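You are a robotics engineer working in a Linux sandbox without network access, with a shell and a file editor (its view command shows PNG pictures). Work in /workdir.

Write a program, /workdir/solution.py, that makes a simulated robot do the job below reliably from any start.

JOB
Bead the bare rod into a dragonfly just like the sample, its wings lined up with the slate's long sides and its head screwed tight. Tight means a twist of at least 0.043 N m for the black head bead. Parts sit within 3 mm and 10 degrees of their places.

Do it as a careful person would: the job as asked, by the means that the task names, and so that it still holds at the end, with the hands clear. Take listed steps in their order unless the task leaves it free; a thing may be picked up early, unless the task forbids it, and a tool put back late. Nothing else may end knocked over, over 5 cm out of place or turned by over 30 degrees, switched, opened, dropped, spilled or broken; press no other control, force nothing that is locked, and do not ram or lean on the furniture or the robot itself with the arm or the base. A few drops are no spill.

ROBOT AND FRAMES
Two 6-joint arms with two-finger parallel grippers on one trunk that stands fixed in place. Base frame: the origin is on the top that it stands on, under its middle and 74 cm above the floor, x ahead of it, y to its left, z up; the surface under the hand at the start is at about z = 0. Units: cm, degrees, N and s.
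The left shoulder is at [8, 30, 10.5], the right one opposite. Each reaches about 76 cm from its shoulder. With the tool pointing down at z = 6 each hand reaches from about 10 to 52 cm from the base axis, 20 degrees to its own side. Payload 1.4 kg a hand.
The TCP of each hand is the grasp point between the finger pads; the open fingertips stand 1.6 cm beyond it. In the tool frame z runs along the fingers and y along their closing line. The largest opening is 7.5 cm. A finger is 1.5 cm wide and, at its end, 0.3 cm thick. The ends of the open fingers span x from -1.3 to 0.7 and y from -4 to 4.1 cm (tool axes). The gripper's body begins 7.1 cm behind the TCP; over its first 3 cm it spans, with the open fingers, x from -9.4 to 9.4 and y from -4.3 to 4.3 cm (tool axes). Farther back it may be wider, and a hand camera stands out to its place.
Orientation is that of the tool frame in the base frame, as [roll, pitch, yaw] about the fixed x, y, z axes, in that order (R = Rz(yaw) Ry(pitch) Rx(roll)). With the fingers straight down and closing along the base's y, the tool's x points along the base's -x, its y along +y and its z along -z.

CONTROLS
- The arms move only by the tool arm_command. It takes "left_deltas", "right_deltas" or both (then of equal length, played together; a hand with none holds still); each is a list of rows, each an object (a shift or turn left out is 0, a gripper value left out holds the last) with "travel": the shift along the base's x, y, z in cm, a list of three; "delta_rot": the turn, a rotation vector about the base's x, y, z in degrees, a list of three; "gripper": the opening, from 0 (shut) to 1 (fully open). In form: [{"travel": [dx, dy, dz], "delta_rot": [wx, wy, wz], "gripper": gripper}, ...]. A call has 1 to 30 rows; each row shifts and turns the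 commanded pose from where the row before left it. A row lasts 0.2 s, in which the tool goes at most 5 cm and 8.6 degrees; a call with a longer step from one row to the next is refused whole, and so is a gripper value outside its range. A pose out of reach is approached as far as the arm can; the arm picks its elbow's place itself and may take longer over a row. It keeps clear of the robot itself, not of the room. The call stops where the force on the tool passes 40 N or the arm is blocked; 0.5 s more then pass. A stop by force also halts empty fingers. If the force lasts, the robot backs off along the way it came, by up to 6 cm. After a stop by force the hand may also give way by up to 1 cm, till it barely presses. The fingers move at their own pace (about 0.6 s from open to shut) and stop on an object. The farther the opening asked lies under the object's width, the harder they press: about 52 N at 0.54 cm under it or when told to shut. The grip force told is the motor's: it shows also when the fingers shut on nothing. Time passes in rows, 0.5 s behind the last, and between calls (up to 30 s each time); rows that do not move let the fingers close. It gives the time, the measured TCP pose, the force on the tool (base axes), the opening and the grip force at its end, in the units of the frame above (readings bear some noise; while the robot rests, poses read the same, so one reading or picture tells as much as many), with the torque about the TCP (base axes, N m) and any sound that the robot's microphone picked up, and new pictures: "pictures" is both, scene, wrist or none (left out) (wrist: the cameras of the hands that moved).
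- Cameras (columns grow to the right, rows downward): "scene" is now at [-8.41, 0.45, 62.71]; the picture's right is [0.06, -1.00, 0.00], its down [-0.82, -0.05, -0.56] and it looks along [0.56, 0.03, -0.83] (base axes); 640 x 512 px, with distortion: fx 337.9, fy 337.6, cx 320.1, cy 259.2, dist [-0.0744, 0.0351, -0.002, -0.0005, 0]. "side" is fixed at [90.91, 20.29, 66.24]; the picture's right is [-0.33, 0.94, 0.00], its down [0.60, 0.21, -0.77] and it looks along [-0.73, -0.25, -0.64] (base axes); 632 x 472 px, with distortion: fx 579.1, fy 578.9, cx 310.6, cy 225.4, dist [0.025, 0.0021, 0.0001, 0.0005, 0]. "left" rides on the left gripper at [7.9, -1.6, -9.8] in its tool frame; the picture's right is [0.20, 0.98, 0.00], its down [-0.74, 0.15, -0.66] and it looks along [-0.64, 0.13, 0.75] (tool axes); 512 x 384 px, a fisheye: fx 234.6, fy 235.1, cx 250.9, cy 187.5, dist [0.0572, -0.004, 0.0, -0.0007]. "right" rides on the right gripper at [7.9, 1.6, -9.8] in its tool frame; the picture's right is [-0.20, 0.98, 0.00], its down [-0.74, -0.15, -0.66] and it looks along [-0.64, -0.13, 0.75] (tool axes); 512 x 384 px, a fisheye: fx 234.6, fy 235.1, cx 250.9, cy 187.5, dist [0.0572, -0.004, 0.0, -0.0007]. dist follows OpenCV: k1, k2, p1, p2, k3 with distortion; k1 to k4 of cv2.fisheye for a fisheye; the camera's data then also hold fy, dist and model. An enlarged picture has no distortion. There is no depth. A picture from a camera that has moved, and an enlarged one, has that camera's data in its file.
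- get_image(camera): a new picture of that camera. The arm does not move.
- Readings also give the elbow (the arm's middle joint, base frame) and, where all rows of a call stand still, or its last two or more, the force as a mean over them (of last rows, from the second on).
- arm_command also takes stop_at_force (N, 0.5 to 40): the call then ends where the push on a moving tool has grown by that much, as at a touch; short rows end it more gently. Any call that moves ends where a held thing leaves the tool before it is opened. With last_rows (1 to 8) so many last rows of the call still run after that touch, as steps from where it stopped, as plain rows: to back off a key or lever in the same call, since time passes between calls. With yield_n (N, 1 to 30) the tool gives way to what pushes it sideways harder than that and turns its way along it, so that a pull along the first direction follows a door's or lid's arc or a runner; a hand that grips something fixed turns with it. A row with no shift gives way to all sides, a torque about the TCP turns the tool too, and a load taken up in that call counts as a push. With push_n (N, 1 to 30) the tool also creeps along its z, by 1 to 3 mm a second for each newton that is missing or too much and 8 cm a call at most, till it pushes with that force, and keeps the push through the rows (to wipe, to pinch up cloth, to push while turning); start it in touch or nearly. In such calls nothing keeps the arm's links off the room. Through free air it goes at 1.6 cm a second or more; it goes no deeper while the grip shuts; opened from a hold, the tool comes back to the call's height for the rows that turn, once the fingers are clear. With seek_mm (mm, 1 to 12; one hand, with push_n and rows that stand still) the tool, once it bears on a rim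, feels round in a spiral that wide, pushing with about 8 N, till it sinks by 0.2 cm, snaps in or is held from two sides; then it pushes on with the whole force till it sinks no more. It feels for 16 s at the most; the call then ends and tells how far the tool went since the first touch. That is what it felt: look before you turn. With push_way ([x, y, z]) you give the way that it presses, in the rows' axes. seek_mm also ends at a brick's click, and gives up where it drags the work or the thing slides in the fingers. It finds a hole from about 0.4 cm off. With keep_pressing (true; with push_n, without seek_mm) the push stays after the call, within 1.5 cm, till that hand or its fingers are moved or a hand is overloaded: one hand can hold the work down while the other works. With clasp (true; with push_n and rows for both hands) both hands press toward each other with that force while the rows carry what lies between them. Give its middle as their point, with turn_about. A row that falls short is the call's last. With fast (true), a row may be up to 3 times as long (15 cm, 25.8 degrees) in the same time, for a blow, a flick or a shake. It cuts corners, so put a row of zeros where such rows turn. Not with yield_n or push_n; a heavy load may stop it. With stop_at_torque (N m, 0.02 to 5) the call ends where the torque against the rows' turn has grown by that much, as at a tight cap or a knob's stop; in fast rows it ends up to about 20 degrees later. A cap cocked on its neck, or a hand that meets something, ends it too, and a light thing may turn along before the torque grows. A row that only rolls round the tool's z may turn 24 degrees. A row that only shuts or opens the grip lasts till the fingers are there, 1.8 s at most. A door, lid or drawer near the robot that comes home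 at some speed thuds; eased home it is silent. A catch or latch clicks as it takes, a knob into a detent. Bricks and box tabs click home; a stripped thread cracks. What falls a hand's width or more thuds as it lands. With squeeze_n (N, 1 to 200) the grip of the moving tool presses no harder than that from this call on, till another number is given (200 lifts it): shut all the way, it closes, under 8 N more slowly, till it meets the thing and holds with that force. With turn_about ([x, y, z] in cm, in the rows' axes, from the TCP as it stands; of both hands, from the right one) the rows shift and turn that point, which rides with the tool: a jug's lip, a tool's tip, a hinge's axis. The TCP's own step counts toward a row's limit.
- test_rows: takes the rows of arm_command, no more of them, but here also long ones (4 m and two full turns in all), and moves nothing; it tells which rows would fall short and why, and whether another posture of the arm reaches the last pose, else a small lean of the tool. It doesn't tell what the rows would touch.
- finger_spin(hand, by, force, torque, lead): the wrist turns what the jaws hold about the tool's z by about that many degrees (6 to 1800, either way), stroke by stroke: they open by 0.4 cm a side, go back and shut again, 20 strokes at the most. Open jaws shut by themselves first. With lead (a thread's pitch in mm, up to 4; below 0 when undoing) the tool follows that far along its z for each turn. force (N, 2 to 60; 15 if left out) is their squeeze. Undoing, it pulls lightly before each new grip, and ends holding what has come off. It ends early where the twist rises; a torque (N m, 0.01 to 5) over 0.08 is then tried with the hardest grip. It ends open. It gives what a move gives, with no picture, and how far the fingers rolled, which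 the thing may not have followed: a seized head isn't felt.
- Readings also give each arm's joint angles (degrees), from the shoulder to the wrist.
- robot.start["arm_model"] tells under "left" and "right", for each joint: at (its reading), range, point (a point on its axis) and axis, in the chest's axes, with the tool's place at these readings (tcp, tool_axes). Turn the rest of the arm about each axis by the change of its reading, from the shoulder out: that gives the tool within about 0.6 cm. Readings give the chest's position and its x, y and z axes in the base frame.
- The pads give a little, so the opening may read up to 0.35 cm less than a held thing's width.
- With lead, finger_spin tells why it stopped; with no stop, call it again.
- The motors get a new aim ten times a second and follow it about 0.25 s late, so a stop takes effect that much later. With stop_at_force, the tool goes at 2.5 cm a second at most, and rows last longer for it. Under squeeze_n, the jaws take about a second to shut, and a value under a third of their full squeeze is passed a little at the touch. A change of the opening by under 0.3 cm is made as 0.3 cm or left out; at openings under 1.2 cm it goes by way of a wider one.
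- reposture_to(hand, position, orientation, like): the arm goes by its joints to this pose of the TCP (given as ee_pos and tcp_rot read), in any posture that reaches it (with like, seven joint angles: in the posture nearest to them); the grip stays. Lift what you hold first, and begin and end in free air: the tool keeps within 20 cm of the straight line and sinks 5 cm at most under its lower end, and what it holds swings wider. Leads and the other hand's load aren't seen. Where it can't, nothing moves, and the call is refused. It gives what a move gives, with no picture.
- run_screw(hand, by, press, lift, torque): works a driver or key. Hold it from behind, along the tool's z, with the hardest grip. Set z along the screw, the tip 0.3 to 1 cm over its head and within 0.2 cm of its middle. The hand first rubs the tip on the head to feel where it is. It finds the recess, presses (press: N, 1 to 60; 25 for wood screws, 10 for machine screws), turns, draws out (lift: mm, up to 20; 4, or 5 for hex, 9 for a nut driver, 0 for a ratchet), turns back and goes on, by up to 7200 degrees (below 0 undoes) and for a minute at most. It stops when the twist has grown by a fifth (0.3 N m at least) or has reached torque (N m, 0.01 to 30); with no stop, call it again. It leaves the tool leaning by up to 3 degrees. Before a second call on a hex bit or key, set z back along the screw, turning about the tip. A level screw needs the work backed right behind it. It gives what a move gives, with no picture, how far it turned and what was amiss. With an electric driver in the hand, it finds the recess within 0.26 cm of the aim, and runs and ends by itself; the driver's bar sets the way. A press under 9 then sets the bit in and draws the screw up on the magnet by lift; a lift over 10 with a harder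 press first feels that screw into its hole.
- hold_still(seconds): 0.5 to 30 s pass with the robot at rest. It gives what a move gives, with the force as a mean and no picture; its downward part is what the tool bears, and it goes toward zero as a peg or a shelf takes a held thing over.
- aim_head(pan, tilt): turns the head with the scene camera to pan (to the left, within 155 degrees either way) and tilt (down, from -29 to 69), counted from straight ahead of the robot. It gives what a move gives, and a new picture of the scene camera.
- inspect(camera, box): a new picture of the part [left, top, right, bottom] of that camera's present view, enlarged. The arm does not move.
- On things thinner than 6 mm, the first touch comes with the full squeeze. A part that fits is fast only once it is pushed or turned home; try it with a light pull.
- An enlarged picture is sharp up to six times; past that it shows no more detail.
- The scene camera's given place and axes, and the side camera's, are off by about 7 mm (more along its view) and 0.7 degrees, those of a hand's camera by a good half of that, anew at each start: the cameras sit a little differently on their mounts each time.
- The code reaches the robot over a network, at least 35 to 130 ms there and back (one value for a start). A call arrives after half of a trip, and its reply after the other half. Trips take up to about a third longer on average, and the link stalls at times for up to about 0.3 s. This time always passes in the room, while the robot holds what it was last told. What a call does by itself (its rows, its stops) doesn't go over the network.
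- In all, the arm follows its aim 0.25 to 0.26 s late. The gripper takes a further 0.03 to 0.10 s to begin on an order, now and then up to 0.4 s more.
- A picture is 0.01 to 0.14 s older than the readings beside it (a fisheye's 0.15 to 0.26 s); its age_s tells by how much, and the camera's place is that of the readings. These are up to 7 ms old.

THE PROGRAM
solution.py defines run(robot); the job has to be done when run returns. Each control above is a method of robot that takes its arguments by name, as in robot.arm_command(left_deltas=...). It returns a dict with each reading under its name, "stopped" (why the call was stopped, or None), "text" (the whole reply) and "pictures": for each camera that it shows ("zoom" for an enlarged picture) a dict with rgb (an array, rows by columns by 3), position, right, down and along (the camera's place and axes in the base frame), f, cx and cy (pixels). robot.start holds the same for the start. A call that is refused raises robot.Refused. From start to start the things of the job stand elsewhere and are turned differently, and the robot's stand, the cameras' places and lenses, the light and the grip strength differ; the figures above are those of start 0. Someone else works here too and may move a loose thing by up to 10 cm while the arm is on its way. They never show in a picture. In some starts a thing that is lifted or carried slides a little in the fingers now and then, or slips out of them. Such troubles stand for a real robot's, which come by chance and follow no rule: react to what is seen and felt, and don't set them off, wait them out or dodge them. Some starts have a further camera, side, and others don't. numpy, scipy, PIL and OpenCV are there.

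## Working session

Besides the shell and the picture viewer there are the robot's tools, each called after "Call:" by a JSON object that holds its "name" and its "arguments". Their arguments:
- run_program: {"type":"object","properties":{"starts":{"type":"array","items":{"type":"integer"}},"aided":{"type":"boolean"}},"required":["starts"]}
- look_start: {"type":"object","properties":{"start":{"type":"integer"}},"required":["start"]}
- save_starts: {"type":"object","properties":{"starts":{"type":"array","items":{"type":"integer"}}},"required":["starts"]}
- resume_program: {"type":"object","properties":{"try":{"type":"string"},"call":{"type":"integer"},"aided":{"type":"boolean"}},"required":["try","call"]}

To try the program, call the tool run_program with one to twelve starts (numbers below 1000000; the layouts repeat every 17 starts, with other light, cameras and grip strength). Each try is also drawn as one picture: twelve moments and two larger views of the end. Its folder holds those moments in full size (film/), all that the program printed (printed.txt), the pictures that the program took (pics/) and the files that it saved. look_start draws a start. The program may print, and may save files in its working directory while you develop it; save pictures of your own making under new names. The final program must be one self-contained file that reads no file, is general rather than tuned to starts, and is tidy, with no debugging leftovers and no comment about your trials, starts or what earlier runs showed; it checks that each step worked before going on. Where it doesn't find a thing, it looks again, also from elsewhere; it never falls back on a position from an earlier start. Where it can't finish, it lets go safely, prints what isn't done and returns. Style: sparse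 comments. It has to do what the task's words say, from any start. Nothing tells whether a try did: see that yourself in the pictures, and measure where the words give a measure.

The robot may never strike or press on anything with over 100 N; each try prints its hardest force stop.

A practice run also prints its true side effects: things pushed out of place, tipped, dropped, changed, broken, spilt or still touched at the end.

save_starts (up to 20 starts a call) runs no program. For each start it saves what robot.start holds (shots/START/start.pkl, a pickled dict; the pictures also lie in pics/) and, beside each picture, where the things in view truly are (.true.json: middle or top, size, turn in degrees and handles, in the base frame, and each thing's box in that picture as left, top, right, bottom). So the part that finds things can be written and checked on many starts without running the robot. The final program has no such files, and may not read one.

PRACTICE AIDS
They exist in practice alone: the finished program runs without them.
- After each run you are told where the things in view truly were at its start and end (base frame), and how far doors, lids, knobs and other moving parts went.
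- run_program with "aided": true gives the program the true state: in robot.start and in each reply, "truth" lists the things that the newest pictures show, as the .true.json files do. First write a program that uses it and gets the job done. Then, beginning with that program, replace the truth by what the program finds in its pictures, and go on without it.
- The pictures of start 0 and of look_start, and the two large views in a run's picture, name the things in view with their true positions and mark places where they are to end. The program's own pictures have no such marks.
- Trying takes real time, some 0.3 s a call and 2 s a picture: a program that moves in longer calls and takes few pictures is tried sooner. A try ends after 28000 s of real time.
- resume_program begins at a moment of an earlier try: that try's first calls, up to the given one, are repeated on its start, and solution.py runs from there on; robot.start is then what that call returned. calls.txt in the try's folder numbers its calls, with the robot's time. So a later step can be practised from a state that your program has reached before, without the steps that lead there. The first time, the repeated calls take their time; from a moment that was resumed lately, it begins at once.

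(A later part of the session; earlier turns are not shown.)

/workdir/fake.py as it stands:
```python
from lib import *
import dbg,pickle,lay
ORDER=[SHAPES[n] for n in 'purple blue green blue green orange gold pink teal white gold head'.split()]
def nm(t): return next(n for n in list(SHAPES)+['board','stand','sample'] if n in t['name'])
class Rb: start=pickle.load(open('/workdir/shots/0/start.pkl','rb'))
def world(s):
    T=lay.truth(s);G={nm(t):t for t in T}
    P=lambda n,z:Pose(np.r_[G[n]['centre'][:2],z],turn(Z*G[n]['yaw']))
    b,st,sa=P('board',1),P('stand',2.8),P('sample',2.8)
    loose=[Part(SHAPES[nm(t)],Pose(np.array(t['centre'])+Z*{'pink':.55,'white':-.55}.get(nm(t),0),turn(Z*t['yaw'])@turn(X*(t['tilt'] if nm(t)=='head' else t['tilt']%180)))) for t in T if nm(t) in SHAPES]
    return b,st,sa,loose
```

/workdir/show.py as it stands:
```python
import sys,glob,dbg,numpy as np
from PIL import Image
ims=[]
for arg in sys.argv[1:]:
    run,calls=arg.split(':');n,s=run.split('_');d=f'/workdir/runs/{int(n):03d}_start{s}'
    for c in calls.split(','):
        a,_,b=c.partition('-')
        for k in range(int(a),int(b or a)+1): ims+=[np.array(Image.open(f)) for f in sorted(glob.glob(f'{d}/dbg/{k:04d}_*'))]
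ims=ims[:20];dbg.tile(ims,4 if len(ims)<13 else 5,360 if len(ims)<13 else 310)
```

```bash
cd /workdir && cat runs/037_start147/printed.txt | cut -c1-260 | head; echo; grep -n "#4[2-9][0-9] " runs/037_start147/moves.txt | cut -c1-200 | head -30; echo; sed -n 195,215p runs/037_start147/log.txt | cut -c1-200; echo; cat runs/037_start134/printed.txt | cut -c1-260 | head; grep -n "#3[3-7][0-9] " runs/037_start134/moves.txt | cut -c1-200 | head -30; cat t61.py
```

```text
Setback: the left arm was held up: left hand out of reach, approached as far as the arm can: row 13 (row 13: the arm would meet the robot's body; short by 1.2 cm and 2.0 degrees).
Setback: the left arm was held up: left hand out of reach, approached as far as the arm can: row 13 (row 13: the arm would meet the robot's body; short by 0.5 cm and 1.0 degrees).
Setback: the left arm was held up: left hand out of reach, approached as far as the arm can: row 1 (row 1: the arm would meet the robot's body; short by 1.0 cm and 1.0 degrees).
Setback: the left arm was held up: left hand out of reach, approached as far as the arm can: row 1 (row 1: the arm would meet the robot's body; short by 1.2 cm and 1.0 degrees).
Setback: the left arm was held up: left hand out of reach, approached as far as the arm can: row 1 (row 1: the arm would meet the robot's body; short by 1.2 cm and 1.0 degrees).
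Setback: the left arm was held up: left hand out of reach, approached as far as the arm can: row 1 (row 1: the arm would meet the robot's body; short by 1.2 cm and 1.0 degrees).
Setback: the left arm was held up: left hand out of reach, approached as far as the arm can: row 1 (row 1: the arm would meet the robot's body; short by 1.1 cm and 1.0 degrees).
Setback: the left arm was held up: left hand out of reach, approached as far as the arm can: row 1 (row 1: the arm would meet the robot's body; short by 1.2 cm and 1.0 degrees).
Not done: the rod lacks the gold bead, black head bead.
time [778.9, 444] done 10

225:756#421 l travel/follow/_play q [  9.6 -44.5 142.2  40.9  72.7 -21.2] q-aim [0. 0. 0. 0. 0. 0.] c [26.59 22.66  9.64] w 3.53 f [ 1. -1.  2.] dm [ 0.02  0.03 -0.01]
226:758#422 l glide/follow/_play q [  5.  -47.8 135.3  53.2  69.2 -25.8] q-aim [-0.3 -0.5  1.   0.6 -0.7 -1.2] c [24.36 23.83 12.67] w 3.53 f [-1. -1. -2.] dm [ 0.   -0.01 -0.  ]
227:762#423 l travel/follow/_play q [-12.4 -50.2 114.3  66.4  87.5  -0.8] q-aim [ 0.2 -0.5  0.2  0.  -0.2 -0.4] c [22.65 33.02 22.9 ] w 3.53 f [-1. -0. -2.] dm [ 0.   -0.01  0.02]
228:774#438 l travel/follow/_play q [  8.8 -39.9 146.1  33.7  76.  -16.6] q-aim [0. 0. 0. 0. 0. 0.] c [27.85 23.41  6.87] w 3.53 f [2. 1. 3.] dm [-0.01 -0.01 -0.01]
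229:775#439 l glide/follow/_play q [  8.8 -40.  146.1  34.4  75.6 -17.4] q-aim [0. 0. 0. 0. 0. 0.] c [27.59 23.4   6.77] w 3.53 f [1. 0. 1.] dm [-0.02  0.   -0.  ]
230:776#440 l glide/follow/_play q [  8.8 -40.1 146.1  34.5  75.6 -17.4] q-aim [0. 0. 0. 0. 0. 0.] c [27.57 23.4   6.76] w 3.53 f [3. 1. 1.] dm [-0.   -0.   -0.03]
231:776#441 l glide/follow/_play q [  8.8 -40.1 146.1  34.5  75.6 -17.4] q-aim [0. 0. 0. 0. 0. 0.] c [27.57 23.4   6.75] w 3.53 f [ 1. -0.  0.] dm [-0.   -0.   -0.04]
232:777#442 l glide/follow/_play q [  8.8 -40.1 146.1  34.5  75.6 -17.4] q-aim [0. 0. 0. 0. 0. 0.] c [27.57 23.4   6.75] w 3.53 f [ 2. -0. -0.] dm [-0.   -0.   -0.04]
233:778#443 l glide/follow/_play q [  8.8 -40.1 146.1  34.5  75.6 -17.4] q-aim [0. 0. 0. 0. 0. 0.] c [27.56 23.4   6.75] w 3.53 f [2. 1. 2.] dm [-0.01 -0.   -0.04]
234:779#444 l glide/follow/_play q [  8.8 -40.1 146.1  34.5  75.6 -17.4] q-aim [0. 0. 0. 0. 0. 0.] c [27.56 23.4   6.74] w 3.53 f [ 2. -0.  0.] dm [-0.01 -0.   -0.05]

741#417 SAVED 10
741#417 add_part  -> None None
751#420 wing_errors  -> pink -2.00 white 1.00 [42.56  4.68  2.8 ]z[0. 0. 1.]x2TRUE slate [43.2, 4.9, 9.5] y2.0 t0 | pink [43.2, 4.9, 12.4] y179.0 t0 | white [43.2, 4.9, 16.2] y3.0 t0
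751#420 choose_grasp  gold[20.36 22.76  0.73]z[-0.  0.  1.]x-0s1.31 -> G(0.4 l gold az-49 t40 sl0 w3.5) 
756#421 REACH ["left hand out of reach, approached as far as the arm can: row 13 (row 13: the arm would meet the robot's body; short by 1.2 cm and 2.0 degrees)"] [[9.6, -44.5, 0.0, 142.2, 40.9, 72.7, 
756#421 add_part  !! the left arm was held up: left hand out of reach, approached as far as the arm can: row 13 (row 13: the arm would meet the robot's body; short by 1.2 cm and 2.0 degrees)
763#436 survey [42.65  5.74  1.  ]z[0. 0. 1.]x2 [42.52  4.72  2.8 ]z[0. 0. 1.]x2 ['pu', 'bl', 'gr', 'bl', 'gr', 'or', 'go', 'pi', 'te', 'wh', 'go', 'he'] gold[20.4 22.8  0.7]t0s1.3 red[27.5 -2.8  1.6]
763#437 wing_errors  -> pink -2.00 white 1.00 [42.55  4.71  2.8 ]z[0. 0. 1.]x2TRUE slate [43.2, 4.9, 9.5] y2.0 t0 | pink [43.2, 4.9, 12.4] y179.0 t0 | white [43.2, 4.9, 16.2] y3.0 t0
763#437 choose_grasp  gold[20.35 22.8   0.74]z[0. 0. 1.]x-0s1.31 -> G(0.4 l gold az-47 t40 sl0 w3.5) 
774#438 REACH ["left hand out of reach, approached as far as the arm can: row 13 (row 13: the arm would meet the robot's body; short by 0.5 cm and 1.0 degrees)"] [[8.8, -39.9, 0.0, 146.1, 33.7, 76.0, 
774#438 add_part  !! the left arm was held up: left hand out of reach, approached as far as the arm can: row 13 (row 13: the arm would meet the robot's body; short by 0.5 cm and 1.0 degrees)
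775#439 REACH ["left hand out of reach, approached as far as the arm can: row 1 (row 1: the arm would meet the robot's body; short by 1.0 cm and 1.0 degrees)"] [[8.8, -40.0, 0.0, 146.1, 34.4, 75.6, -1
776#440 REACH ["left hand out of reach, approached as far as the arm can: row 1 (row 1: the arm would meet the robot's body; short by 1.2 cm and 1.0 degrees)"] [[8.8, -40.1, 0.0, 146.1, 34.5, 75.6, -1
776#441 REACH ["left hand out of reach, approached as far as the arm can: row 1 (row 1: the arm would meet the robot's body; short by 1.2 cm and 1.0 degrees)"] [[8.8, -40.1, 0.0, 146.1, 34.5, 75.6, -1
777#442 REACH ["left hand out of reach, approached as far as the arm can: row 1 (row 1: the arm would meet the robot's body; short by 1.2 cm and 1.0 degrees)"] [[8.8, -40.1, 0.0, 146.1, 34.5, 75.6, -1
778#443 REACH ["left hand out of reach, approached as far as the arm can: row 1 (row 1: the arm would meet the robot's body; short by 1.1 cm and 1.0 degrees)"] [[8.8, -40.1, 0.0, 146.1, 34.5, 75.6, -1
779#444 REACH ["left hand out of reach, approached as far as the arm can: row 1 (row 1: the arm would meet the robot's body; short by 1.2 cm and 1.0 degrees)"] [[8.8, -40.1, 0.0, 146.1, 34.5, 75.6, -1
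779#444 end

Setback: the hand does not see the orange bead in the expected place.
Setback: the right arm was held up: right hand out of reach, approached as far as the arm can: row 12 (row 12: the arm would meet the other arm; short by 0.8 cm and 1.0 degrees).
Setback: the right arm was held up: right hand out of reach, approached as far as the arm can: row 2 (row 2: the arm would meet the other arm; short by 0.3 cm and 0.0 degrees).
Setback: the right arm was held up: right hand out of reach, approached as far as the arm can: row 2 (row 2: the arm would meet the other arm; short by 2.2 cm and 0.0 degrees).
Setback: the right arm was held up: right hand out of reach, approached as far as the arm can: row 1 (row 1: the arm would meet the other arm; short by 0.3 cm and 1.0 degrees).
cut at [946.0, 567] done 12 2172
171:551#330 l let_go/grip/_play q [ 43.4  -1.4  97.4  40.9 103.1  11. ] q-aim [0.  0.5 0.1 0.2 0.  0. ] c [37.96  5.14 17.34] w 3.21 f [ 0. -1. -0.] dm [-0.02 -0.04  0.07]
172:553#331 l glide/follow/_play q [ 43.4   0.3  88.1  48.7 102.9  10.9] q-aim [-0.   0.1  0.5 -0.3 -0.1 -0.1] c [37.99  5.12 20.48] w 3.21 f [ 1. -0. -1.] dm [ 0.03 -0.   -0.02]
173:557#333 l travel/follow/_play q [-13.4 -53.2 112.4  68.   88.1  -3.5] q-aim [-1.2 -0.5 -0.4 -0.1 -1.  -0.4] c [22.7  33.17 23.23] w 3.21 f [-0. -2. -1.] dm [-0.01 -0.01 -0.04]
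174:560#334 r travel/follow/_play q [ 89.   42.6  60.   59.2 133.1  73.9] q-aim [0. 0. 0. 0. 0. 0.] c [18.76 18.82  6.  ] w 3.3 f [ 1. -8. -2.] dm [ 0.02 -0.03  0.01]
175:566#335 r travel/follow/_play q [-16.7 -56.  114.   66.4  85.2  -0.7] q-aim [ 3.9 -1.7  1.9 -1.3  4.4  2.8] c [ 22.68 -33.29  22.43] w 3.3 f [-1.  1. -1.] dm [-0.01 -0.03  0.01]
176:583#350 r travel/follow/_play q [ 89.4  43.8  58.5  60.4 134.2  75.3] q-aim [-0.3  0.1 -0.1  0.3 -0.6 -1. ] c [18.67 19.    5.83] w 3.3 f [0. 0. 0.] dm [-0.02 -0.02 -0.03]
177:584#353 r glide/follow/_play q [ 89.3  45.7  58.1  59.7 134.3  75.2] q-aim [0. 0. 0. 0. 0. 0.] c [18.85 19.28  4.57] w 3.3 f [ 1. -8. -2.] dm [ 0.04 -0.02  0.02]
178:586#354 r travel/follow/_play q [ 89.2  45.7  58.   59.5 134.3  75.1] q-aim [0. 0. 0. 0. 0. 0.] c [18.87 19.39  4.62] w 3.3 f [ 1. -8. -1.] dm [-0.02  0.    0.01]
179:587#355 r travel/follow/_play q [ 89.2  45.7  58.   59.5 134.3  75.1] q-aim [0. 0. 0. 0. 0. 0.] c [18.87 19.4   4.62] w 3.3 f [-0. -7. -1.] dm [-0.02  0.01  0.02]
180:594#357 r travel/follow/_play q [-12.2 -56.1 114.2  65.7  87.    0.7] q-aim [ 8.4 -1.8  2.1 -2.   6.2  4.2] c [ 23.02 -32.61  22.54] w 3.3 f [ 0.  2. -1.] dm [-0.01  0.01  0.03]
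181:607#371 l travel/follow/_play q [ 26.4  -4.6 121.9  70.9  85.5  25.9] q-aim [-0.1  1.1 -0.2  0.3 -0.5 -0.1] c [19.6  19.69  6.09] w 2.21 f [ 1. -0. -1.] dm [-0.   -0.04  0.  ]
182:610#374 l glide/follow/_play q [ 26.   -9.7 132.5  59.6  86.5  22. ] q-aim [-0.1 -1.   0.1 -0.3 -0.  -0.7] c [19.34 20.66  2.63] w 2.21 f [ 0.  1. -0.] dm [-0.01 -0.02  0.  ]
183:614#375 l close_in/settle/_play q [ 26.1  -8.8 133.   59.3  86.7  22.7] q-aim [ 0.  -0.3  0.1  0.2  0.2 -0. ] c [19.12 20.75  2.23] w 2.21 f [-0.  1. -0.] dm [ 0.01 -0.02  0.  ]
184:616#377 l _sink/sink/_play q [ 26.1  -6.  133.   59.3  86.6  22.7] q-aim [ 0.   0.4  0.   0.  -0.1  0. ] c [18.73 20.9   1.61] w 2.21 f [ 1.  1. -0.] dm [-0.01 -0.01 -0.02]
185:617#378 l _sink/sink/_play q [ 26.1  -4.6 133.1  59.3  86.6  22.7] q-aim [0.  0.7 0.1 0.  0.  0. ] c [18.56 20.99  1.31] w 2.21 f [ 1.  1. -2.] dm [ 0.05 -0.03  0.01]
from fake import *
import glob,re,ast
np.set_printoptions(linewidth=250,suppress=True,precision=1)
B=Bench(Rb);L,R=B.arms
def name(i):return 'finger' if i<36 else f'hand{HAND_BALLS[i-36][:3]}' if i<36+len(HAND_BALLS) else 'cam' if i==36+len(HAND_BALLS) else f'link{i-37-len(HAND_BALLS)}'
def pair(ql,qr,wl=4,wr=4):
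    a,ra=body(L,ql,wl);b,rb=body(R,qr,wr);d=cdist(a[0],b[0])-ra[:,None]-rb
    o=np.dstack(np.unravel_index(np.argsort(d.ravel())[:3],d.shape))[0]
    return ' | '.join(f'{d[i,j]:.1f} L {name(i)} R {name(j)}' for i,j in o)
if __name__=='__main__':
  for f in sorted(glob.glob('runs/*/log.txt')):
    for l in open(f):
        if ' REACH ' in l:
            m=re.search(r"\] (\[\[.*?\]\])",l);why=re.search(r'\((.*?)\)',l)
            if not m:continue
            q=np.array(ast.literal_eval(m[1]))
            if q.shape!=(2,7):continue
            print(f[5:16],l.split()[0],l.split()[2],why[1][:90] if why else '',pair(*q[:,Chain.USED]) if 'other arm' in l else '')
  B.board,B.stand,B.sample,B.parts=world(12);B.order=ORDER;B.done=12;B.parts=[p for p in B.parts if p.shape not in ORDER];R.width=0
  m,p=plan_hold(B,R);qr=R.nearest(p);t,az=widest_stroke(B,L,qr);mid=B.stack()[-1].pose.p
  print(qr,t,az)
  for a in az[::2]:print(round(a),pair(L.nearest(aimed(mid,a,t)),qr,4,0));print('   ',pair(L.nearest(aimed(mid,a,t)),qr+[0,4,-3,-9,0,0],4,0))
```

```bash
cd /workdir && python t61.py 2>&1 | cut -c1-250 | tail -50; grep -n "pink" runs/037_start145/log.txt | cut -c1-230 | head -70
```

```text
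017_start12 831#699 ['left row 21: the arm would meet the other arm; short by 0.6 cm and 0.0 degrees 4.5 L hand[-7.5  2.2 -7.5] R finger | 4.6 L hand[-7.5  2.2 -7.5] R finger | 4.8 L hand[-7.5  2.2 -7.5] R finger
028_start44 705#418 ['left row 1: the arm would meet the other arm; short by 0.4 cm and 1.0 degrees 5.6 L hand[-4.4 -2.2 -7.5] R finger | 5.6 L hand[-1.3 -2.2 -7.5] R finger | 5.9 L hand[-1.3 -2.2 -7.5] R finger
028_start45 808#486 ["left row 8: the arm would meet the robot's body; short by 0.6 cm and 1.0 degrees 
028_start45 822#502 ["left row 8: the arm would meet the robot's body; short by 2.0 cm and 5.0 degrees 
028_start45 834#518 ["left row 9: the arm would meet the robot's body; short by 1.8 cm and 5.0 degrees 
028_start45 1992#1020 ["right row 2: the arm would meet the robot's body; short by 2.3 cm and 3.0 degrees 
030_start16 130#77 ["right row 2: the arm would meet the robot's body; short by 0.8 cm and 2.0 degrees 
030_start36 207#107 ['left row 21: the arm is stretched; short by 1.0 cm and 2.0 degrees 
033_start55 485#310 ['right row 11: the arm would meet the other arm; short by 0.6 cm and 0.0 degrees 5.4 L cam R hand[ -8.    0.  -16.6] | 6.5 L cam R hand[ -4.4   0.  -14.5] | 6.8 L cam R hand[-7.5  2.2 -7.5]
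037_start13 560#334 ['right row 12: the arm would meet the other arm; short by 0.8 cm and 1.0 degrees 4.4 L link0 R hand[-1.3  2.2 -7.5] | 5.1 L link1 R cam | 5.3 L link0 R finger
037_start13 584#353 ['right row 2: the arm would meet the other arm; short by 0.3 cm and 0.0 degrees 3.7 L link0 R hand[-1.3  2.2 -7.5] | 5.2 L link0 R finger | 5.3 L link0 R cam
037_start13 586#354 ['right row 2: the arm would meet the other arm; short by 2.2 cm and 0.0 degrees 3.7 L link0 R hand[-1.3  2.2 -7.5] | 5.2 L link0 R finger | 5.2 L link0 R cam
037_start13 587#355 ['right row 1: the arm would meet the other arm; short by 0.3 cm and 1.0 degrees 3.7 L link0 R hand[-1.3  2.2 -7.5] | 5.2 L link0 R finger | 5.2 L link0 R cam
037_start14 756#421 ["left row 13: the arm would meet the robot's body; short by 1.2 cm and 2.0 degrees 
037_start14 774#438 ["left row 13: the arm would meet the robot's body; short by 0.5 cm and 1.0 degrees 
037_start14 775#439 ["left row 1: the arm would meet the robot's body; short by 1.0 cm and 1.0 degrees 
037_start14 776#440 ["left row 1: the arm would meet the robot's body; short by 1.2 cm and 1.0 degrees 
037_start14 776#441 ["left row 1: the arm would meet the robot's body; short by 1.2 cm and 1.0 degrees 
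037_start14 777#442 ["left row 1: the arm would meet the robot's body; short by 1.2 cm and 1.0 degrees 
037_start14 778#443 ["left row 1: the arm would meet the robot's body; short by 1.1 cm and 1.0 degrees 
037_start14 779#444 ["left row 1: the arm would meet the robot's body; short by 1.2 cm and 1.0 degrees 
[ 43.   13.2 130.  -18.6  99.8  51.7] 35 [ 13.9   8.9   3.9  -1.1  -6.1 -11.1 -16.1 -21.1 -26.1 -31.1 -36.1 -41.1 -46.1 -51.1 -56.1 -61.1 -66.1 -71.1 -76.1 -81.1 -86.1]
14 4.8 L finger R hand[-7.5  2.2 -7.5] | 4.9 L finger R hand[-7.5  2.2 -7.5] | 5.0 L finger R hand[-7.5  2.2 -7.5]
    2.7 L finger R hand[-7.5  2.2 -7.5] | 2.8 L finger R hand[-7.5  2.2 -7.5] | 2.9 L finger R hand[-7.5  2.2 -7.5]
4 4.7 L finger R hand[-7.5  2.2 -7.5] | 4.8 L finger R hand[-7.5  2.2 -7.5] | 5.0 L finger R hand[-7.5  2.2 -7.5]
    2.8 L finger R hand[-7.5  2.2 -7.5] | 2.9 L finger R hand[-7.5  2.2 -7.5] | 2.9 L finger R hand[-7.5  2.2 -7.5]
-6 4.7 L finger R hand[-7.5  2.2 -7.5] | 4.9 L finger R hand[-7.5  2.2 -7.5] | 4.9 L finger R hand[-7.5  2.2 -7.5]
    2.9 L finger R hand[-7.5  2.2 -7.5] | 2.9 L finger R hand[-7.5  2.2 -7.5] | 3.0 L finger R hand[-7.5  2.2 -7.5]
-16 4.8 L finger R hand[-7.5  2.2 -7.5] | 4.9 L finger R hand[-7.5  2.2 -7.5] | 5.0 L finger R hand[-7.5  2.2 -7.5]
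    3.0 L finger R hand[-7.5  2.2 -7.5] | 3.0 L finger R hand[-7.5  2.2 -7.5] | 3.0 L finger R hand[-7.5  2.2 -7.5]
-26 4.9 L finger R hand[-7.5  2.2 -7.5] | 5.0 L finger R hand[-7.5  2.2 -7.5] | 5.0 L finger R hand[-7.5  2.2 -7.5]
    3.1 L finger R hand[-7.5  2.2 -7.5] | 3.2 L finger R hand[-7.5  2.2 -7.5] | 3.2 L finger R hand[-4.4  2.2 -7.5]
-36 5.1 L finger R hand[-7.5  2.2 -7.5] | 5.1 L finger R hand[-7.5  2.2 -7.5] | 5.1 L finger R hand[-7.5  2.2 -7.5]
    3.3 L finger R hand[-7.5  2.2 -7.5] | 3.3 L finger R hand[-4.4  2.2 -7.5] | 3.4 L finger R hand[-7.5  2.2 -7.5]
-46 5.2 L finger R hand[-7.5  2.2 -7.5] | 5.3 L finger R hand[-7.5  2.2 -7.5] | 5.4 L finger R hand[-7.5  2.2 -7.5]
    3.5 L finger R hand[-7.5  2.2 -7.5] | 3.5 L finger R hand[-4.4  2.2 -7.5] | 3.6 L finger R hand[-4.4  2.2 -7.5]
-56 5.4 L finger R hand[-7.5  2.2 -7.5] | 5.5 L finger R hand[-7.5  2.2 -7.5] | 5.7 L finger R hand[-7.5  2.2 -7.5]
    3.7 L finger R hand[-4.4  2.2 -7.5] | 3.7 L finger R hand[-4.4  2.2 -7.5] | 3.8 L finger R hand[-4.4  2.2 -7.5]
-66 5.6 L finger R hand[-7.5  2.2 -7.5] | 5.8 L finger R hand[-7.5  2.2 -7.5] | 5.9 L finger R hand[-7.5  2.2 -7.5]
    3.9 L finger R hand[-4.4  2.2 -7.5] | 3.9 L finger R hand[-4.4  2.2 -7.5] | 4.0 L finger R hand[-4.4  2.2 -7.5]
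-76 5.9 L finger R hand[-7.5  2.2 -7.5] | 6.1 L finger R hand[-7.5  2.2 -7.5] | 6.2 L finger R hand[-7.5  2.2 -7.5]
    4.1 L finger R hand[-4.4  2.2 -7.5] | 4.2 L finger R hand[-4.4  2.2 -7.5] | 4.2 L finger R hand[-4.4  2.2 -7.5]
-86 6.2 L finger R hand[-7.5  2.2 -7.5] | 6.4 L finger R hand[-4.4  2.2 -7.5] | 6.4 L finger R hand[-7.5  2.2 -7.5]
    4.4 L finger R hand[-4.4  2.2 -7.5] | 4.4 L finger R hand[-4.4  2.2 -7.5] | 4.5 L finger R hand[-7.5  2.2 -7.5]
1:10#19 survey [37.04  6.81  1.  ]z[0. 0. 1.]x0 [36.89  5.78  2.8 ]z[0. 0. 1.]x0 [] pink[23.  23.3  1.8]t0s1.4 gold[20.9 19.1  1.4]t0s1.4 blue[40.1 19.1  1.6]t0s1.3 red[21.6 -1.3  1.6]t0s1.3 green[58.3 -2.9  1.6]t0s1.3 purple[40.4
20:96#62 shows_threaded  R -> True TRUE slate [37.5, 5.5, 9.5] y0.0 t0 | purple [37.5, 5.5, 3.6] y22.0 t0 | pink [23.5, 23.0, 1.2] y179.0 t0 | white [20.5, 16.0, 3.5] y0.0 t0
37:139#90 shows_threaded  L -> True TRUE slate [37.5, 5.5, 9.5] y0.0 t0 | blue [40.5, 18.7, 1.7] y-60.0 t0 | blue [37.5, 5.5, 5.1] y-160.0 t0 | pink [23.5, 23.0, 1.2] y179.0 t0 | white [20.5, 16.0, 3.5] y0.0 t0
54:173#116 shows_threaded  L -> True TRUE slate [37.5, 5.5, 9.5] y0.0 t0 | green [37.5, 5.5, 6.5] y-60.0 t0 | green [58.6, -3.3, 1.7] y166.0 t0 | pink [23.5, 23.0, 1.2] y179.0 t0 | white [20.5, 16.0, 3.5] y0.0 t0
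69:222#147 shows_threaded  R -> True TRUE slate [37.5, 5.5, 9.5] y0.0 t0 | blue [37.5, 5.5, 7.9] y-128.0 t0 | blue [37.5, 5.5, 5.1] y-160.0 t0 | pink [23.5, 23.0, 1.2] y179.0 t0 | white [20.5, 16.0, 3.5] y0.0 t0
90:298#191 shows_threaded  L -> True TRUE slate [37.5, 5.5, 9.5] y0.0 t0 | green [37.5, 5.5, 6.5] y-60.0 t0 | green [37.5, 5.5, 9.3] y172.0 t0 | pink [23.5, 23.0, 1.2] y179.0 t0 | white [20.5, 16.0, 3.5] y0.0 t0
106:368#227 shows_threaded  R -> True TRUE slate [37.5, 5.5, 9.5] y0.0 t0 | orange [37.5, 5.5, 10.7] y82.0 t0 | pink [23.5, 23.0, 1.2] y179.0 t0 | white [20.5, 16.0, 3.5] y0.0 t0
122:420#257 shows_threaded  L -> True TRUE slate [37.5, 5.5, 9.5] y0.0 t0 | gold [21.4, 18.8, 1.5] y80.0 t0 | pink [23.5, 23.0, 1.2] y179.0 t0 | white [20.5, 16.0, 3.5] y0.0 t0 | gold [37.5, 5.5, 11.9] y-168.0 t0
125:420#257 choose_grasp  pink[22.96 23.25  1.84]z[0. 0. 1.]x0s1.43 -> G(8.7 l pink az0 t12 sl0 w3.2) 
126:425#260 examine L pink[22.96 23.25  1.84]z[0. 0. 1.]x0s1.43 -> [23.02 23.24  1.58]z[-0.02  0.01  1.  ]x-1 TRUE pink [23.5, 23.0, 1.2] y179.0 t0
128:433#265 close_in L pink [23.02 23.24  1.58]z[ 0. -0.  1.]x-1 [-0.02  0.    1.37]z[ 0.21 -0.   -0.98]x179 -> [22.92 23.22  1.51]z[ 0. -0.  1.]x-1 corner [22.59 23.16  1.26] miss [-0.06 -0.09  0.03] err [ 0.3  0.1 -0.7  0.3  0.7
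129:440#269 look_at_load L -> None pink[ 0.33 -0.    1.43]z[-0.21 -0.   -0.98]x-180s1.00 w1.43
130:444#271 look_at_load L -> None pink[ 0.33 -0.    1.43]z[-0.21 -0.   -0.98]x-180s1.00 w1.43
138:457#279 choose_grasp  pink[40.  30.   1.7]z[ 0. -0.  1.]x-0s1.00 -> G(1.2 l pink az-0 t40 sl0 w3.2) 
139:460#282 examine L pink[40.  30.   1.7]z[ 0. -0.  1.]x-0s1.00 -> [39.81 29.98  1.57]z[ 0.04 -0.01  1.  ]x-0 TRUE pink [40.2, 29.6, 1.2] y-179.0 t0
141:464#286 close_in L pink [39.81 29.98  1.57]z[-0.  0.  1.]x-0 [-0.63  0.01  1.3 ]z[ 0.64 -0.01 -0.77]x180 -> [40.03 29.97  1.41]z[-0.  0.  1.]x-0 corner [39.63 29.92  1.17] miss [-0.04 -0.06 -0.02] err [ 0.3  0.1 -0.7  0.3  0.7
142:471#290 look_at_load L -> None pink[0.24 0.   1.66]z[-0.63  0.   -0.78]x178s1.00 w1.43
143:480#293 look_at_load L -> None pink[0.24 0.   1.66]z[-0.63  0.   -0.78]x176s1.00 w1.43
146:484#297 measure_gap  L -> None ax[-0.01  0.01] TRUE slate [37.5, 5.5, 9.5] y0.0 t0 | pink [36.7, 5.3, 18.8] y-179.0 t1
147:484#298 look_at_load L -> None pink[0.24 0.   1.66]z[-0.63  0.   -0.78]x176s1.00 w1.43
150:487#302 measure_gap  L -> None ax[-0.01  0.01] TRUE slate [37.5, 5.5, 9.5] y0.0 t0 | pink [36.6, 5.3, 18.8] y178.0 t1
151:487#303 look_at_load L -> None pink[0.24 0.   1.66]z[-0.63  0.   -0.78]x176s1.00 w1.43
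154:490#308 measure_gap  L -> None ax[-0.01 -0.  ] TRUE slate [37.5, 5.5, 9.5] y0.0 t0 | pink [36.4, 5.1, 16.9] y-148.0 t55
155:490#309 look_at_load L -> None pink[0.24 0.   1.66]z[-0.63  0.   -0.78]x176s1.00 w1.38
158:494#314 measure_gap  L -> None ax[-0.01  0.01] TRUE slate [37.5, 5.5, 9.5] y0.0 t0 | pink [36.4, 5.1, 18.2] y-156.0 t55
159:494#315 look_at_load L -> None pink[0.24 0.   1.66]z[-0.63  0.   -0.78]x176s1.00 w1.38
162:499#320 measure_gap  L -> None ax[ 0.02 -0.01] TRUE slate [37.5, 5.5, 9.5] y0.0 t0 | pink [36.9, 5.7, 18.6] y-146.0 t54
163:499#321 look_at_load L -> None pink[0.24 0.   1.66]z[-0.63  0.   -0.78]x158s1.00 w1.38
164:499#321 add_part  !! the pink wings could not be lined up with the rod
165:503#323 look_at_load L -> None pink[0.24 0.   1.66]z[-0.63  0.   -0.78]x158s1.00 w1.38
166:514#338 survey [37.06  6.83  1.  ]z[0. 0. 1.]x0 [36.92  5.8   2.8 ]z[0. 0. 1.]x0 ['pu', 'bl', 'gr', 'bl', 'gr', 'or', 'go', 'pi', 'te', 'wh', 'go', 'he'] gold[21.  19.1  1.4]t0s1.4 red[21.6 -1.3  1.6]t0s1.3 white[20.1 16.3  2.
167:531#341 look_at_load L -> None pink[0.24 0.   1.66]z[-0.63  0.   -0.78]x158s1.00 w1.38
170:534#346 measure_gap  L -> None ax[-0.01  0.01] TRUE slate [37.5, 5.5, 9.5] y0.0 t0 | pink [37.8, 5.4, 20.2] y-165.0 t55
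171:534#347 look_at_load L -> None pink[0.24 0.   1.66]z[-0.63  0.   -0.78]x158s1.00 w1.38
174:538#352 measure_gap  L -> None ax[-0. -0.] TRUE slate [37.5, 5.5, 9.5] y0.0 t0 | pink [37.9, 5.4, 19.8] y-168.0 t54
175:538#353 look_at_load L -> None pink[0.24 0.   1.66]z[-0.63  0.   -0.78]x158s1.00 w1.38
178:542#358 measure_gap  L -> None ax[ 0.01 -0.01] TRUE slate [37.5, 5.5, 9.5] y0.0 t0 | pink [37.9, 5.7, 19.2] y-163.0 t53
179:542#359 look_at_load L -> None pink[0.24 0.   1.66]z[-0.63  0.   -0.78]x158s1.00 w1.36
182:546#364 measure_gap  L -> None ax[-0.01  0.01] TRUE slate [37.5, 5.5, 9.5] y0.0 t0 | pink [37.6, 5.2, 19.5] y-171.0 t55
183:546#365 look_at_load L -> None pink[0.24 0.   1.66]z[-0.63  0.   -0.78]x158s1.00 w1.36
186:550#370 measure_gap  L -> None ax[ 0.01 -0.01] TRUE slate [37.5, 5.5, 9.5] y0.0 t0 | pink [38.0, 5.6, 19.2] y-160.0 t54
187:550#371 look_at_load L -> None pink[0.24 0.   1.66]z[-0.63  0.   -0.78]x158s1.00 w1.36
188:550#371 add_part  !! the pink wings could not be lined up with the rod
189:554#373 look_at_load L -> None pink[0.24 0.   1.66]z[-0.63  0.   -0.78]x159s1.00 w1.36
190:564#388 survey [37.05  6.83  1.  ]z[0. 0. 1.]x0 [36.91  5.8   2.8 ]z[0. 0. 1.]x0 ['pu', 'bl', 'gr', 'bl', 'gr', 'or', 'go', 'pi', 'te', 'wh', 'go', 'he'] gold[20.9 19.1  1.4]t0s1.4 red[21.6 -1.3  1.6]t0s1.3 white[20.1 16.3  2.
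191:580#391 look_at_load L -> None pink[0.24 0.   1.66]z[-0.63  0.   -0.78]x157s1.00 w1.36
194:583#396 measure_gap  L -> None ax[-0.01  0.  ] TRUE slate [37.5, 5.5, 9.5] y0.0 t0 | pink [37.8, 5.4, 20.1] y-164.0 t54
195:583#397 look_at_load L -> None pink[0.24 0.   1.66]z[-0.63  0.   -0.78]x157s1.00 w1.36
198:586#402 measure_gap  L -> None ax[ 0. -0.] TRUE slate [37.5, 5.5, 9.5] y0.0 t0 | pink [37.9, 5.3, 19.4] y-168.0 t53
199:586#403 look_at_load L -> None pink[0.24 0.   1.66]z[-0.63  0.   -0.78]x158s1.00 w1.36
202:591#408 measure_gap  L -> None ax[ 0.01 -0.01] TRUE slate [37.5, 5.5, 9.5] y0.0 t0 | pink [37.9, 5.6, 19.2] y-162.0 t53
203:591#409 look_at_load L -> None pink[0.24 0.   1.66]z[-0.63  0.   -0.78]x157s1.00 w1.36
206:595#414 measure_gap  L -> None ax[-0.01  0.01] TRUE slate [37.5, 5.5, 9.5] y0.0 t0 | pink [37.8, 5.3, 20.0] y-170.0 t54
207:595#415 look_at_load L -> None pink[0.24 0.   1.66]z[-0.63  0.   -0.78]x157s1.00 w1.36
210:600#420 measure_gap  L -> None ax[ 0.01 -0.01] TRUE slate [37.5, 5.5, 9.5] y0.0 t0 | pink [37.9, 5.6, 19.2] y-159.0 t53
211:600#421 look_at_load L -> None pink[0.24 0.   1.66]z[-0.63  0.   -0.78]x157s1.00 w1.36
212:600#421 add_part  !! the pink wings could not be lined up with the rod
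213:603#423 look_at_load L -> None pink[0.24 0.   1.66]z[-0.63  0.   -0.78]x157s1.00 w1.36
214:609#425 look_at_load L -> None pink[0.24 0.   1.66]z[-0.63  0.   -0.78]x157s1.00 w1.36
224:635#450 survey [37.05  6.83  1.  ]z[0. 0. 1.]x0 [36.92  5.8   2.8 ]z[0. 0. 1.]x0 ['pu', 'bl', 'gr', 'bl', 'gr', 'or', 'go', 'pi', 'te', 'wh', 'go', 'he'] pink[39.8 30.   1.9]t0s1.4 gold[20.9 19.1  1.4]t0s1.4 red[21.6 -1.3  1.6
225:635#450 choose_grasp  pink[39.76 30.04  1.87]z[-0. -0.  1.]x23s1.43 -> G(3.8 l pink az33 t35 sl0 w3.2) 
226:645#453 examine L pink[39.76 30.04  1.87]z[-0. -0.  1.]x23s1.43 -> [39.78 29.86  1.86]z[0.03 0.02 1.  ]x23 TRUE pink [40.3, 29.7, 1.2] y-157.0 t0
228:654#459 close_in L pink [39.78 29.86  1.86]z[-0. -0.  1.]x23 [-0.44 -0.29  1.34]z[ 0.48  0.32 -0.82]x-147 -> [40.31 30.26  1.45]z[-0. -0.  1.]x23 corner [39.91 29.93  1.12] miss [ 0.28  0.17 -0.36] err [ 0.4  0.3 -1.5  1.5  1.
229:661#463 look_at_load L -> None pink[0.09 0.   1.62]z[-0.57 -0.   -0.82]x-164s1.00 w1.38
230:673#466 look_at_load L -> None pink[0.09 0.   1.62]z[-0.57 -0.   -0.82]x-164s1.00 w1.38
233:676#471 measure_gap  L -> [-0.36 -0.34  1.84] ax[-0.01  0.01] TRUE slate [37.5, 5.5, 9.5] y0.0 t0 | pink [37.2, 5.2, 19.9] y179.0 t1
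234:682#474 measure_gap  L -> [-0.1   0.13  0.36] ax[-0.01  0.01] TRUE slate [37.5, 5.5, 9.5] y0.0 t0 | pink [37.4, 5.7, 18.4] y179.0 t1
237:688#479 shows_threaded  R -> True TRUE slate [37.5, 5.5, 9.5] y0.0 t0 | pink [37.5, 5.5, 12.4] y179.0 t0 | white [20.5, 16.0, 3.5] y0.0 t0
240:698#482 wing_errors  -> pink -1.00 [36.92  5.8   2.8 ]z[0. 0. 1.]x0TRUE slate [37.5, 5.5, 9.5] y0.0 t0 | pink [37.5, 5.5, 12.4] y179.0 t0 | white [20.5, 16.0, 3.5] y0.0 t0
258:769#521 shows_threaded  R -> True TRUE slate [37.5, 5.5, 9.5] y0.0 t0 | pink [37.5, 5.5, 12.4] y179.0 t0 | large [37.5, 5.5, 14.3] y12.0 t0 | white [20.5, 16.0, 3.5] y0.0 t0
```

```bash
cd /workdir && sed -n 143,158p runs/037_start145/log.txt | cut -c1-200; python show.py 37_145:294-308; echo; sed -n 1,60p runs/037_start152/log.txt | cut -c1-220
```

```text
480#293 look_at_load L -> None pink[0.24 0.   1.66]z[-0.63  0.   -0.78]x176s1.00 w1.43
480#294 find_tip  R -> True [ 0.1  -0.06 -0.08]
480#295 find_tip  L -> True [-0.5  -0.04 -0.8 ]
484#297 measure_gap  L -> None ax[-0.01  0.01] TRUE slate [37.5, 5.5, 9.5] y0.0 t0 | pink [36.7, 5.3, 18.8] y-179.0 t1
484#298 look_at_load L -> None pink[0.24 0.   1.66]z[-0.63  0.   -0.78]x176s1.00 w1.43
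484#299 find_tip  R -> True [ 0.06 -0.04 -0.05]
484#300 find_tip  L -> False [-0.5  -0.04 -0.8 ]
487#302 measure_gap  L -> None ax[-0.01  0.01] TRUE slate [37.5, 5.5, 9.5] y0.0 t0 | pink [36.6, 5.3, 18.8] y178.0 t1
487#303 look_at_load L -> None pink[0.24 0.   1.66]z[-0.63  0.   -0.78]x176s1.00 w1.43
487#304 find_tip  R -> True [ 0.04 -0.02 -0.03]
487#305 find_tip  L -> True [-1.59 -0.36 -2.67]
490#308 measure_gap  L -> None ax[-0.01 -0.  ] TRUE slate [37.5, 5.5, 9.5] y0.0 t0 | pink [36.4, 5.1, 16.9] y-148.0 t55
490#309 look_at_load L -> None pink[0.24 0.   1.66]z[-0.63  0.   -0.78]x176s1.00 w1.38
490#310 find_tip  R -> True [ 0.03 -0.01  0.  ]
490#311 find_tip  L -> True [-1.15 -0.2  -1.57]
494#314 measure_gap  L -> None ax[-0.01  0.01] TRUE slate [37.5, 5.5, 9.5] y0.0 t0 | pink [36.4, 5.1, 18.2] y-156.0 t55

10#19 survey [40.56  7.2   1.  ]z[0. 0. 1.]x-3 [40.36  6.18  2.8 ]z[0. 0. 1.]x-3 [] pink[31.2  9.3  2.9]t0s1.5 gold[48.9  9.1  1.5]t0s1.3 purple[55.1  9.   1.7]t0s1.3 blue[24.5  7.9  1.6]t0s1.3 red[24.6  0.1  1.6]t0s1.3 
25#21 find_tip  L -> True [-0.01 -0.04  0.01]
30#24 find_tip  R -> True [ 0.02 -0.03 -0.  ]
30#25 get_acquainted  -> None [('publgrblgrorgopitewhgohe', np.float32(0.65)), ('goblgrblgoororororororhe', np.float32(0.0)), ('publgrblgrorgopitewhgohe', np.float32(0.69))][array([-0.12,  0.3 ,  0.53,  0.94,  0.75, -0.4
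30#25 choose_grasp  gold[69.53 -1.87  1.56]z[ 0. -0.  1.]x-0s1.19 -> G(17.3 r gold az40 t53 sl-8 w2.8) 
62#27 examine R gold[69.53 -1.87  1.56]z[ 0. -0.  1.]x-0s1.19 !! the hand does not see the gold bead in the expected place
62#27 slide_closer  D(-1.0 r [72.2  -2.84  5.59]z[ 0.72  0.45 -0.53]x-72 [-7.43 -1.04  0.  ]) !! the hand does not see the gold bead in the expected place
75#43 survey [40.57  7.16  1.  ]z[0. 0. 1.]x-3 [40.37  6.15  2.8 ]z[0. 0. 1.]x-3 ['pu', 'bl', 'gr', 'bl', 'gr', 'or', 'go', 'pi', 'te', 'wh', 'go', 'he'] pink[31.2  9.3  2.9]t0s1.5 gold[49.   9.1  1.4]t0s1.3 blue[24.5  7
75#43 choose_grasp  gold[69.56 -1.9   1.57]z[ 0. -0.  1.]x-0s1.17 -> G(17.6 r gold az40 t53 sl-8 w2.8) 
112#46 examine R gold[69.56 -1.9   1.57]z[ 0. -0.  1.]x-0s1.17 -> [69.09 -0.49  2.1 ]z[ 0.   -0.03  1.  ]x0 TRUE gold [48.3, 9.1, 1.5] y18.0 t0 | gold [69.1, -1.7, 1.5] y-39.0 t0
119#48 sink r 3.05 b0.00 got 2.84 r72 slide_closer
120#49 sink r 0.21 b0.30 got -0.02 r72 slide_closer
122#50 sink r 0.23 b0.70 got -0.67 r72 slide_closer
123#51 sink r 0.90 b1.10 got 0.97 r72 slide_closer
130#53 sink r -2.50 b0.00 got -1.86 r66 slide_closer
132#54 slide_closer  D(-1.0 r [72.34 -2.59  5.6 ]z[ 0.65  0.54 -0.53]x-64 [-7.5  -0.26  0.  ]) -> None TRUE gold [48.3, 9.1, 1.5] y18.0 t0 | gold [69.1, -1.7, 1.5] y-39.0 t0
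139#68 survey [40.56  7.2   1.  ]z[0. 0. 1.]x-3 [40.37  6.19  2.8 ]z[0. 0. 1.]x-4 ['pu', 'bl', 'gr', 'bl', 'gr', 'or', 'go', 'pi', 'te', 'wh', 'go', 'he'] pink[31.2  9.3  2.9]t0s1.5 gold[48.9  9.1  1.5]t0s1.4 purple[55.1
139#68 choose_grasp  purple[55.15  9.06  1.7 ]z[-0. -0.  1.]x-0s1.35 -> G(1.2 r purple az53 t44 sl0 w3.0) 
154#71 examine R purple[55.15  9.06  1.7 ]z[-0. -0.  1.]x-0s1.35 -> [53.96  9.84  2.17]z[0.   0.04 1.  ]x-1 TRUE purple [54.4, 9.1, 1.8] y5.0 t0
159#74 sink r 1.87 b-0.15 got 1.99 r62 sink_to
159#75 close_in R purple [55.05  9.15  1.76]z[ 0. -0.  1.]x1 [-0.43 -0.57  1.09]z[ 0.42  0.56 -0.72]x-127 -> [55.22  9.53  1.66]z[ 0. -0.  1.]x1 corner [55.18  9.19  1.04] miss [ 0.19  0.13 -0.17] err [-0.8  0.4 -0.4 -2.
166#79 look_at_load R -> None purple[ 0.08 -0.08  1.37]z[-0.69  0.   -0.72]x-119s1.00 w1.25
175#82 look_at_load R -> None purple[ 0.1  -0.01  1.37]z[-0.69  0.   -0.72]x-119s1.00 w1.25
175#83 find_tip  L -> True [-0.01 -0.01  0.  ]
175#84 find_tip  R -> True [ 0.03 -0.07  0.03]
178#87 measure_gap  R -> None ax[0.01 0.01] TRUE slate [39.9, 6.1, 9.5] y-3.0 t0 | purple [39.1, 6.2, 19.8] y-25.0 t2
178#88 look_at_load R -> None purple[ 0.07 -0.08  1.37]z[-0.69  0.   -0.72]x-119s1.00 w1.25
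178#89 find_tip  L -> True [-0.   -0.    0.01]
178#90 find_tip  R -> True [ 0.03 -0.11  0.  ]
181#93 measure_gap  R -> None ax[0. 0.] TRUE slate [39.9, 6.1, 9.5] y-3.0 t0 | purple [39.3, 5.9, 20.3] y-28.0 t1
181#94 look_at_load R -> None purple[0.1  0.   1.37]z[-0.69  0.   -0.72]x-119s1.00 w1.25
181#95 find_tip  L -> True [0.01 0.   0.02]
181#96 find_tip  R -> True [-0.    0.02 -0.01]
184#99 measure_gap  R -> None ax[0.   0.01] TRUE slate [39.9, 6.1, 9.5] y-3.0 t0 | purple [39.2, 6.2, 20.0] y-22.0 t1
184#100 look_at_load R -> None purple[ 0.07 -0.09  1.36]z[-0.69  0.   -0.72]x-119s1.00 w1.25
184#101 find_tip  L -> True [0.01 0.01 0.03]
184#102 find_tip  R -> True [ 0.02 -0.05 -0.02]
187#105 measure_gap  R -> [-0.45 -0.24  1.36] ax[0. 0.] TRUE slate [39.9, 6.1, 9.5] y-3.0 t0 | purple [39.5, 5.9, 20.1] y-31.0 t1
201#110 measure_gap  R -> None ax[-0.01 -0.01] TRUE slate [39.9, 6.1, 9.5] y-3.0 t0 | purple [39.8, 6.2, 19.3] y-30.0 t2
201#111 look_at_load R -> None purple[ 0.1  -0.    1.36]z[-0.69  0.   -0.72]x-119s1.00 w1.25
201#112 find_tip  L -> True [ 0.01  0.03 -0.52]
201#113 find_tip  R -> True [ 0.5   0.07 -0.12]
204#116 measure_gap  R -> None ax[-0.  0.] TRUE slate [39.9, 6.1, 9.5] y-3.0 t0 | purple [39.9, 6.0, 20.1] y-18.0 t1
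204#117 look_at_load R -> None purple[ 0.07 -0.08  1.36]z[-0.69  0.   -0.72]x-119s1.00 w1.25
204#117 add_part  !! the purple bead could not be lined up with the rod
207#119 look_at_load R -> None purple[ 0.11 -0.    1.35]z[-0.69  0.   -0.72]x-119s1.00 w1.25
212#121 look_at_load R -> None purple[ 0.06 -0.1   1.37]z[-0.69  0.   -0.72]x-119s1.00 w1.25
215#123 sink r 0.40 b0.00 got 0.15 r32 touch_down
217#124 sink r 0.40 b0.30 got 0.37 r32 touch_down
218#125 sink r 0.40 b0.30 got 0.44 r32 touch_down
219#126 sink r 0.40 b0.30 got 0.03 r32 touch_down
219#126 touch_down R 2.50 -> True 
221#127 sink r -0.10 b0.00 got -0.93 r32 set_down
224#129 set_down  R -> None 
233#144 survey [40.57  7.19  1.  ]z[0. 0. 1.]x-3 [40.36  6.18  2.8 ]z[0. 0. 1.]x-4 ['pu', 'bl', 'gr', 'bl', 'gr', 'or', 'go', 'pi', 'te', 'wh', 'go', 'he'] pink[31.2  9.3  2.9]t0s1.5 gold[49.   9.1  1.5]t0s1.3 blue[24.5 
233#144 choose_grasp  purple[ 33.67 -12.5    0.71]z[ 0. -0.  1.]x-0s1.27 -> G(0.7 r purple az63 t40 sl0 w3.0) 
248#147 examine R purple[ 33.67 -12.5    0.71]z[ 0. -0.  1.]x-0s1.27 -> [ 33.48 -12.37   0.66]z[0.07 0.02 1.  ]x0 TRUE purple [33.1, -12.6, 0.8] y-14.0 t0
262#153 sink r 0.74 b-0.15 got 1.04 r32 sink_to
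264#154 sink r -0.17 b-0.30 got -0.03 r32 sink_to
264#155 close_in R purple [ 33.62 -12.46   0.65]z[-0. -0.  1.]x1 [-0.29 -0.56  1.14]z[ 0.3   0.57 -0.77]x-117 -> [ 33.87 -12.22   0.48]z[-0. -0.  1.]x1 corner [ 33.53 -12.48  -0.14] miss [-0.03  0.11 -0.25] err [-0.8  0.
```

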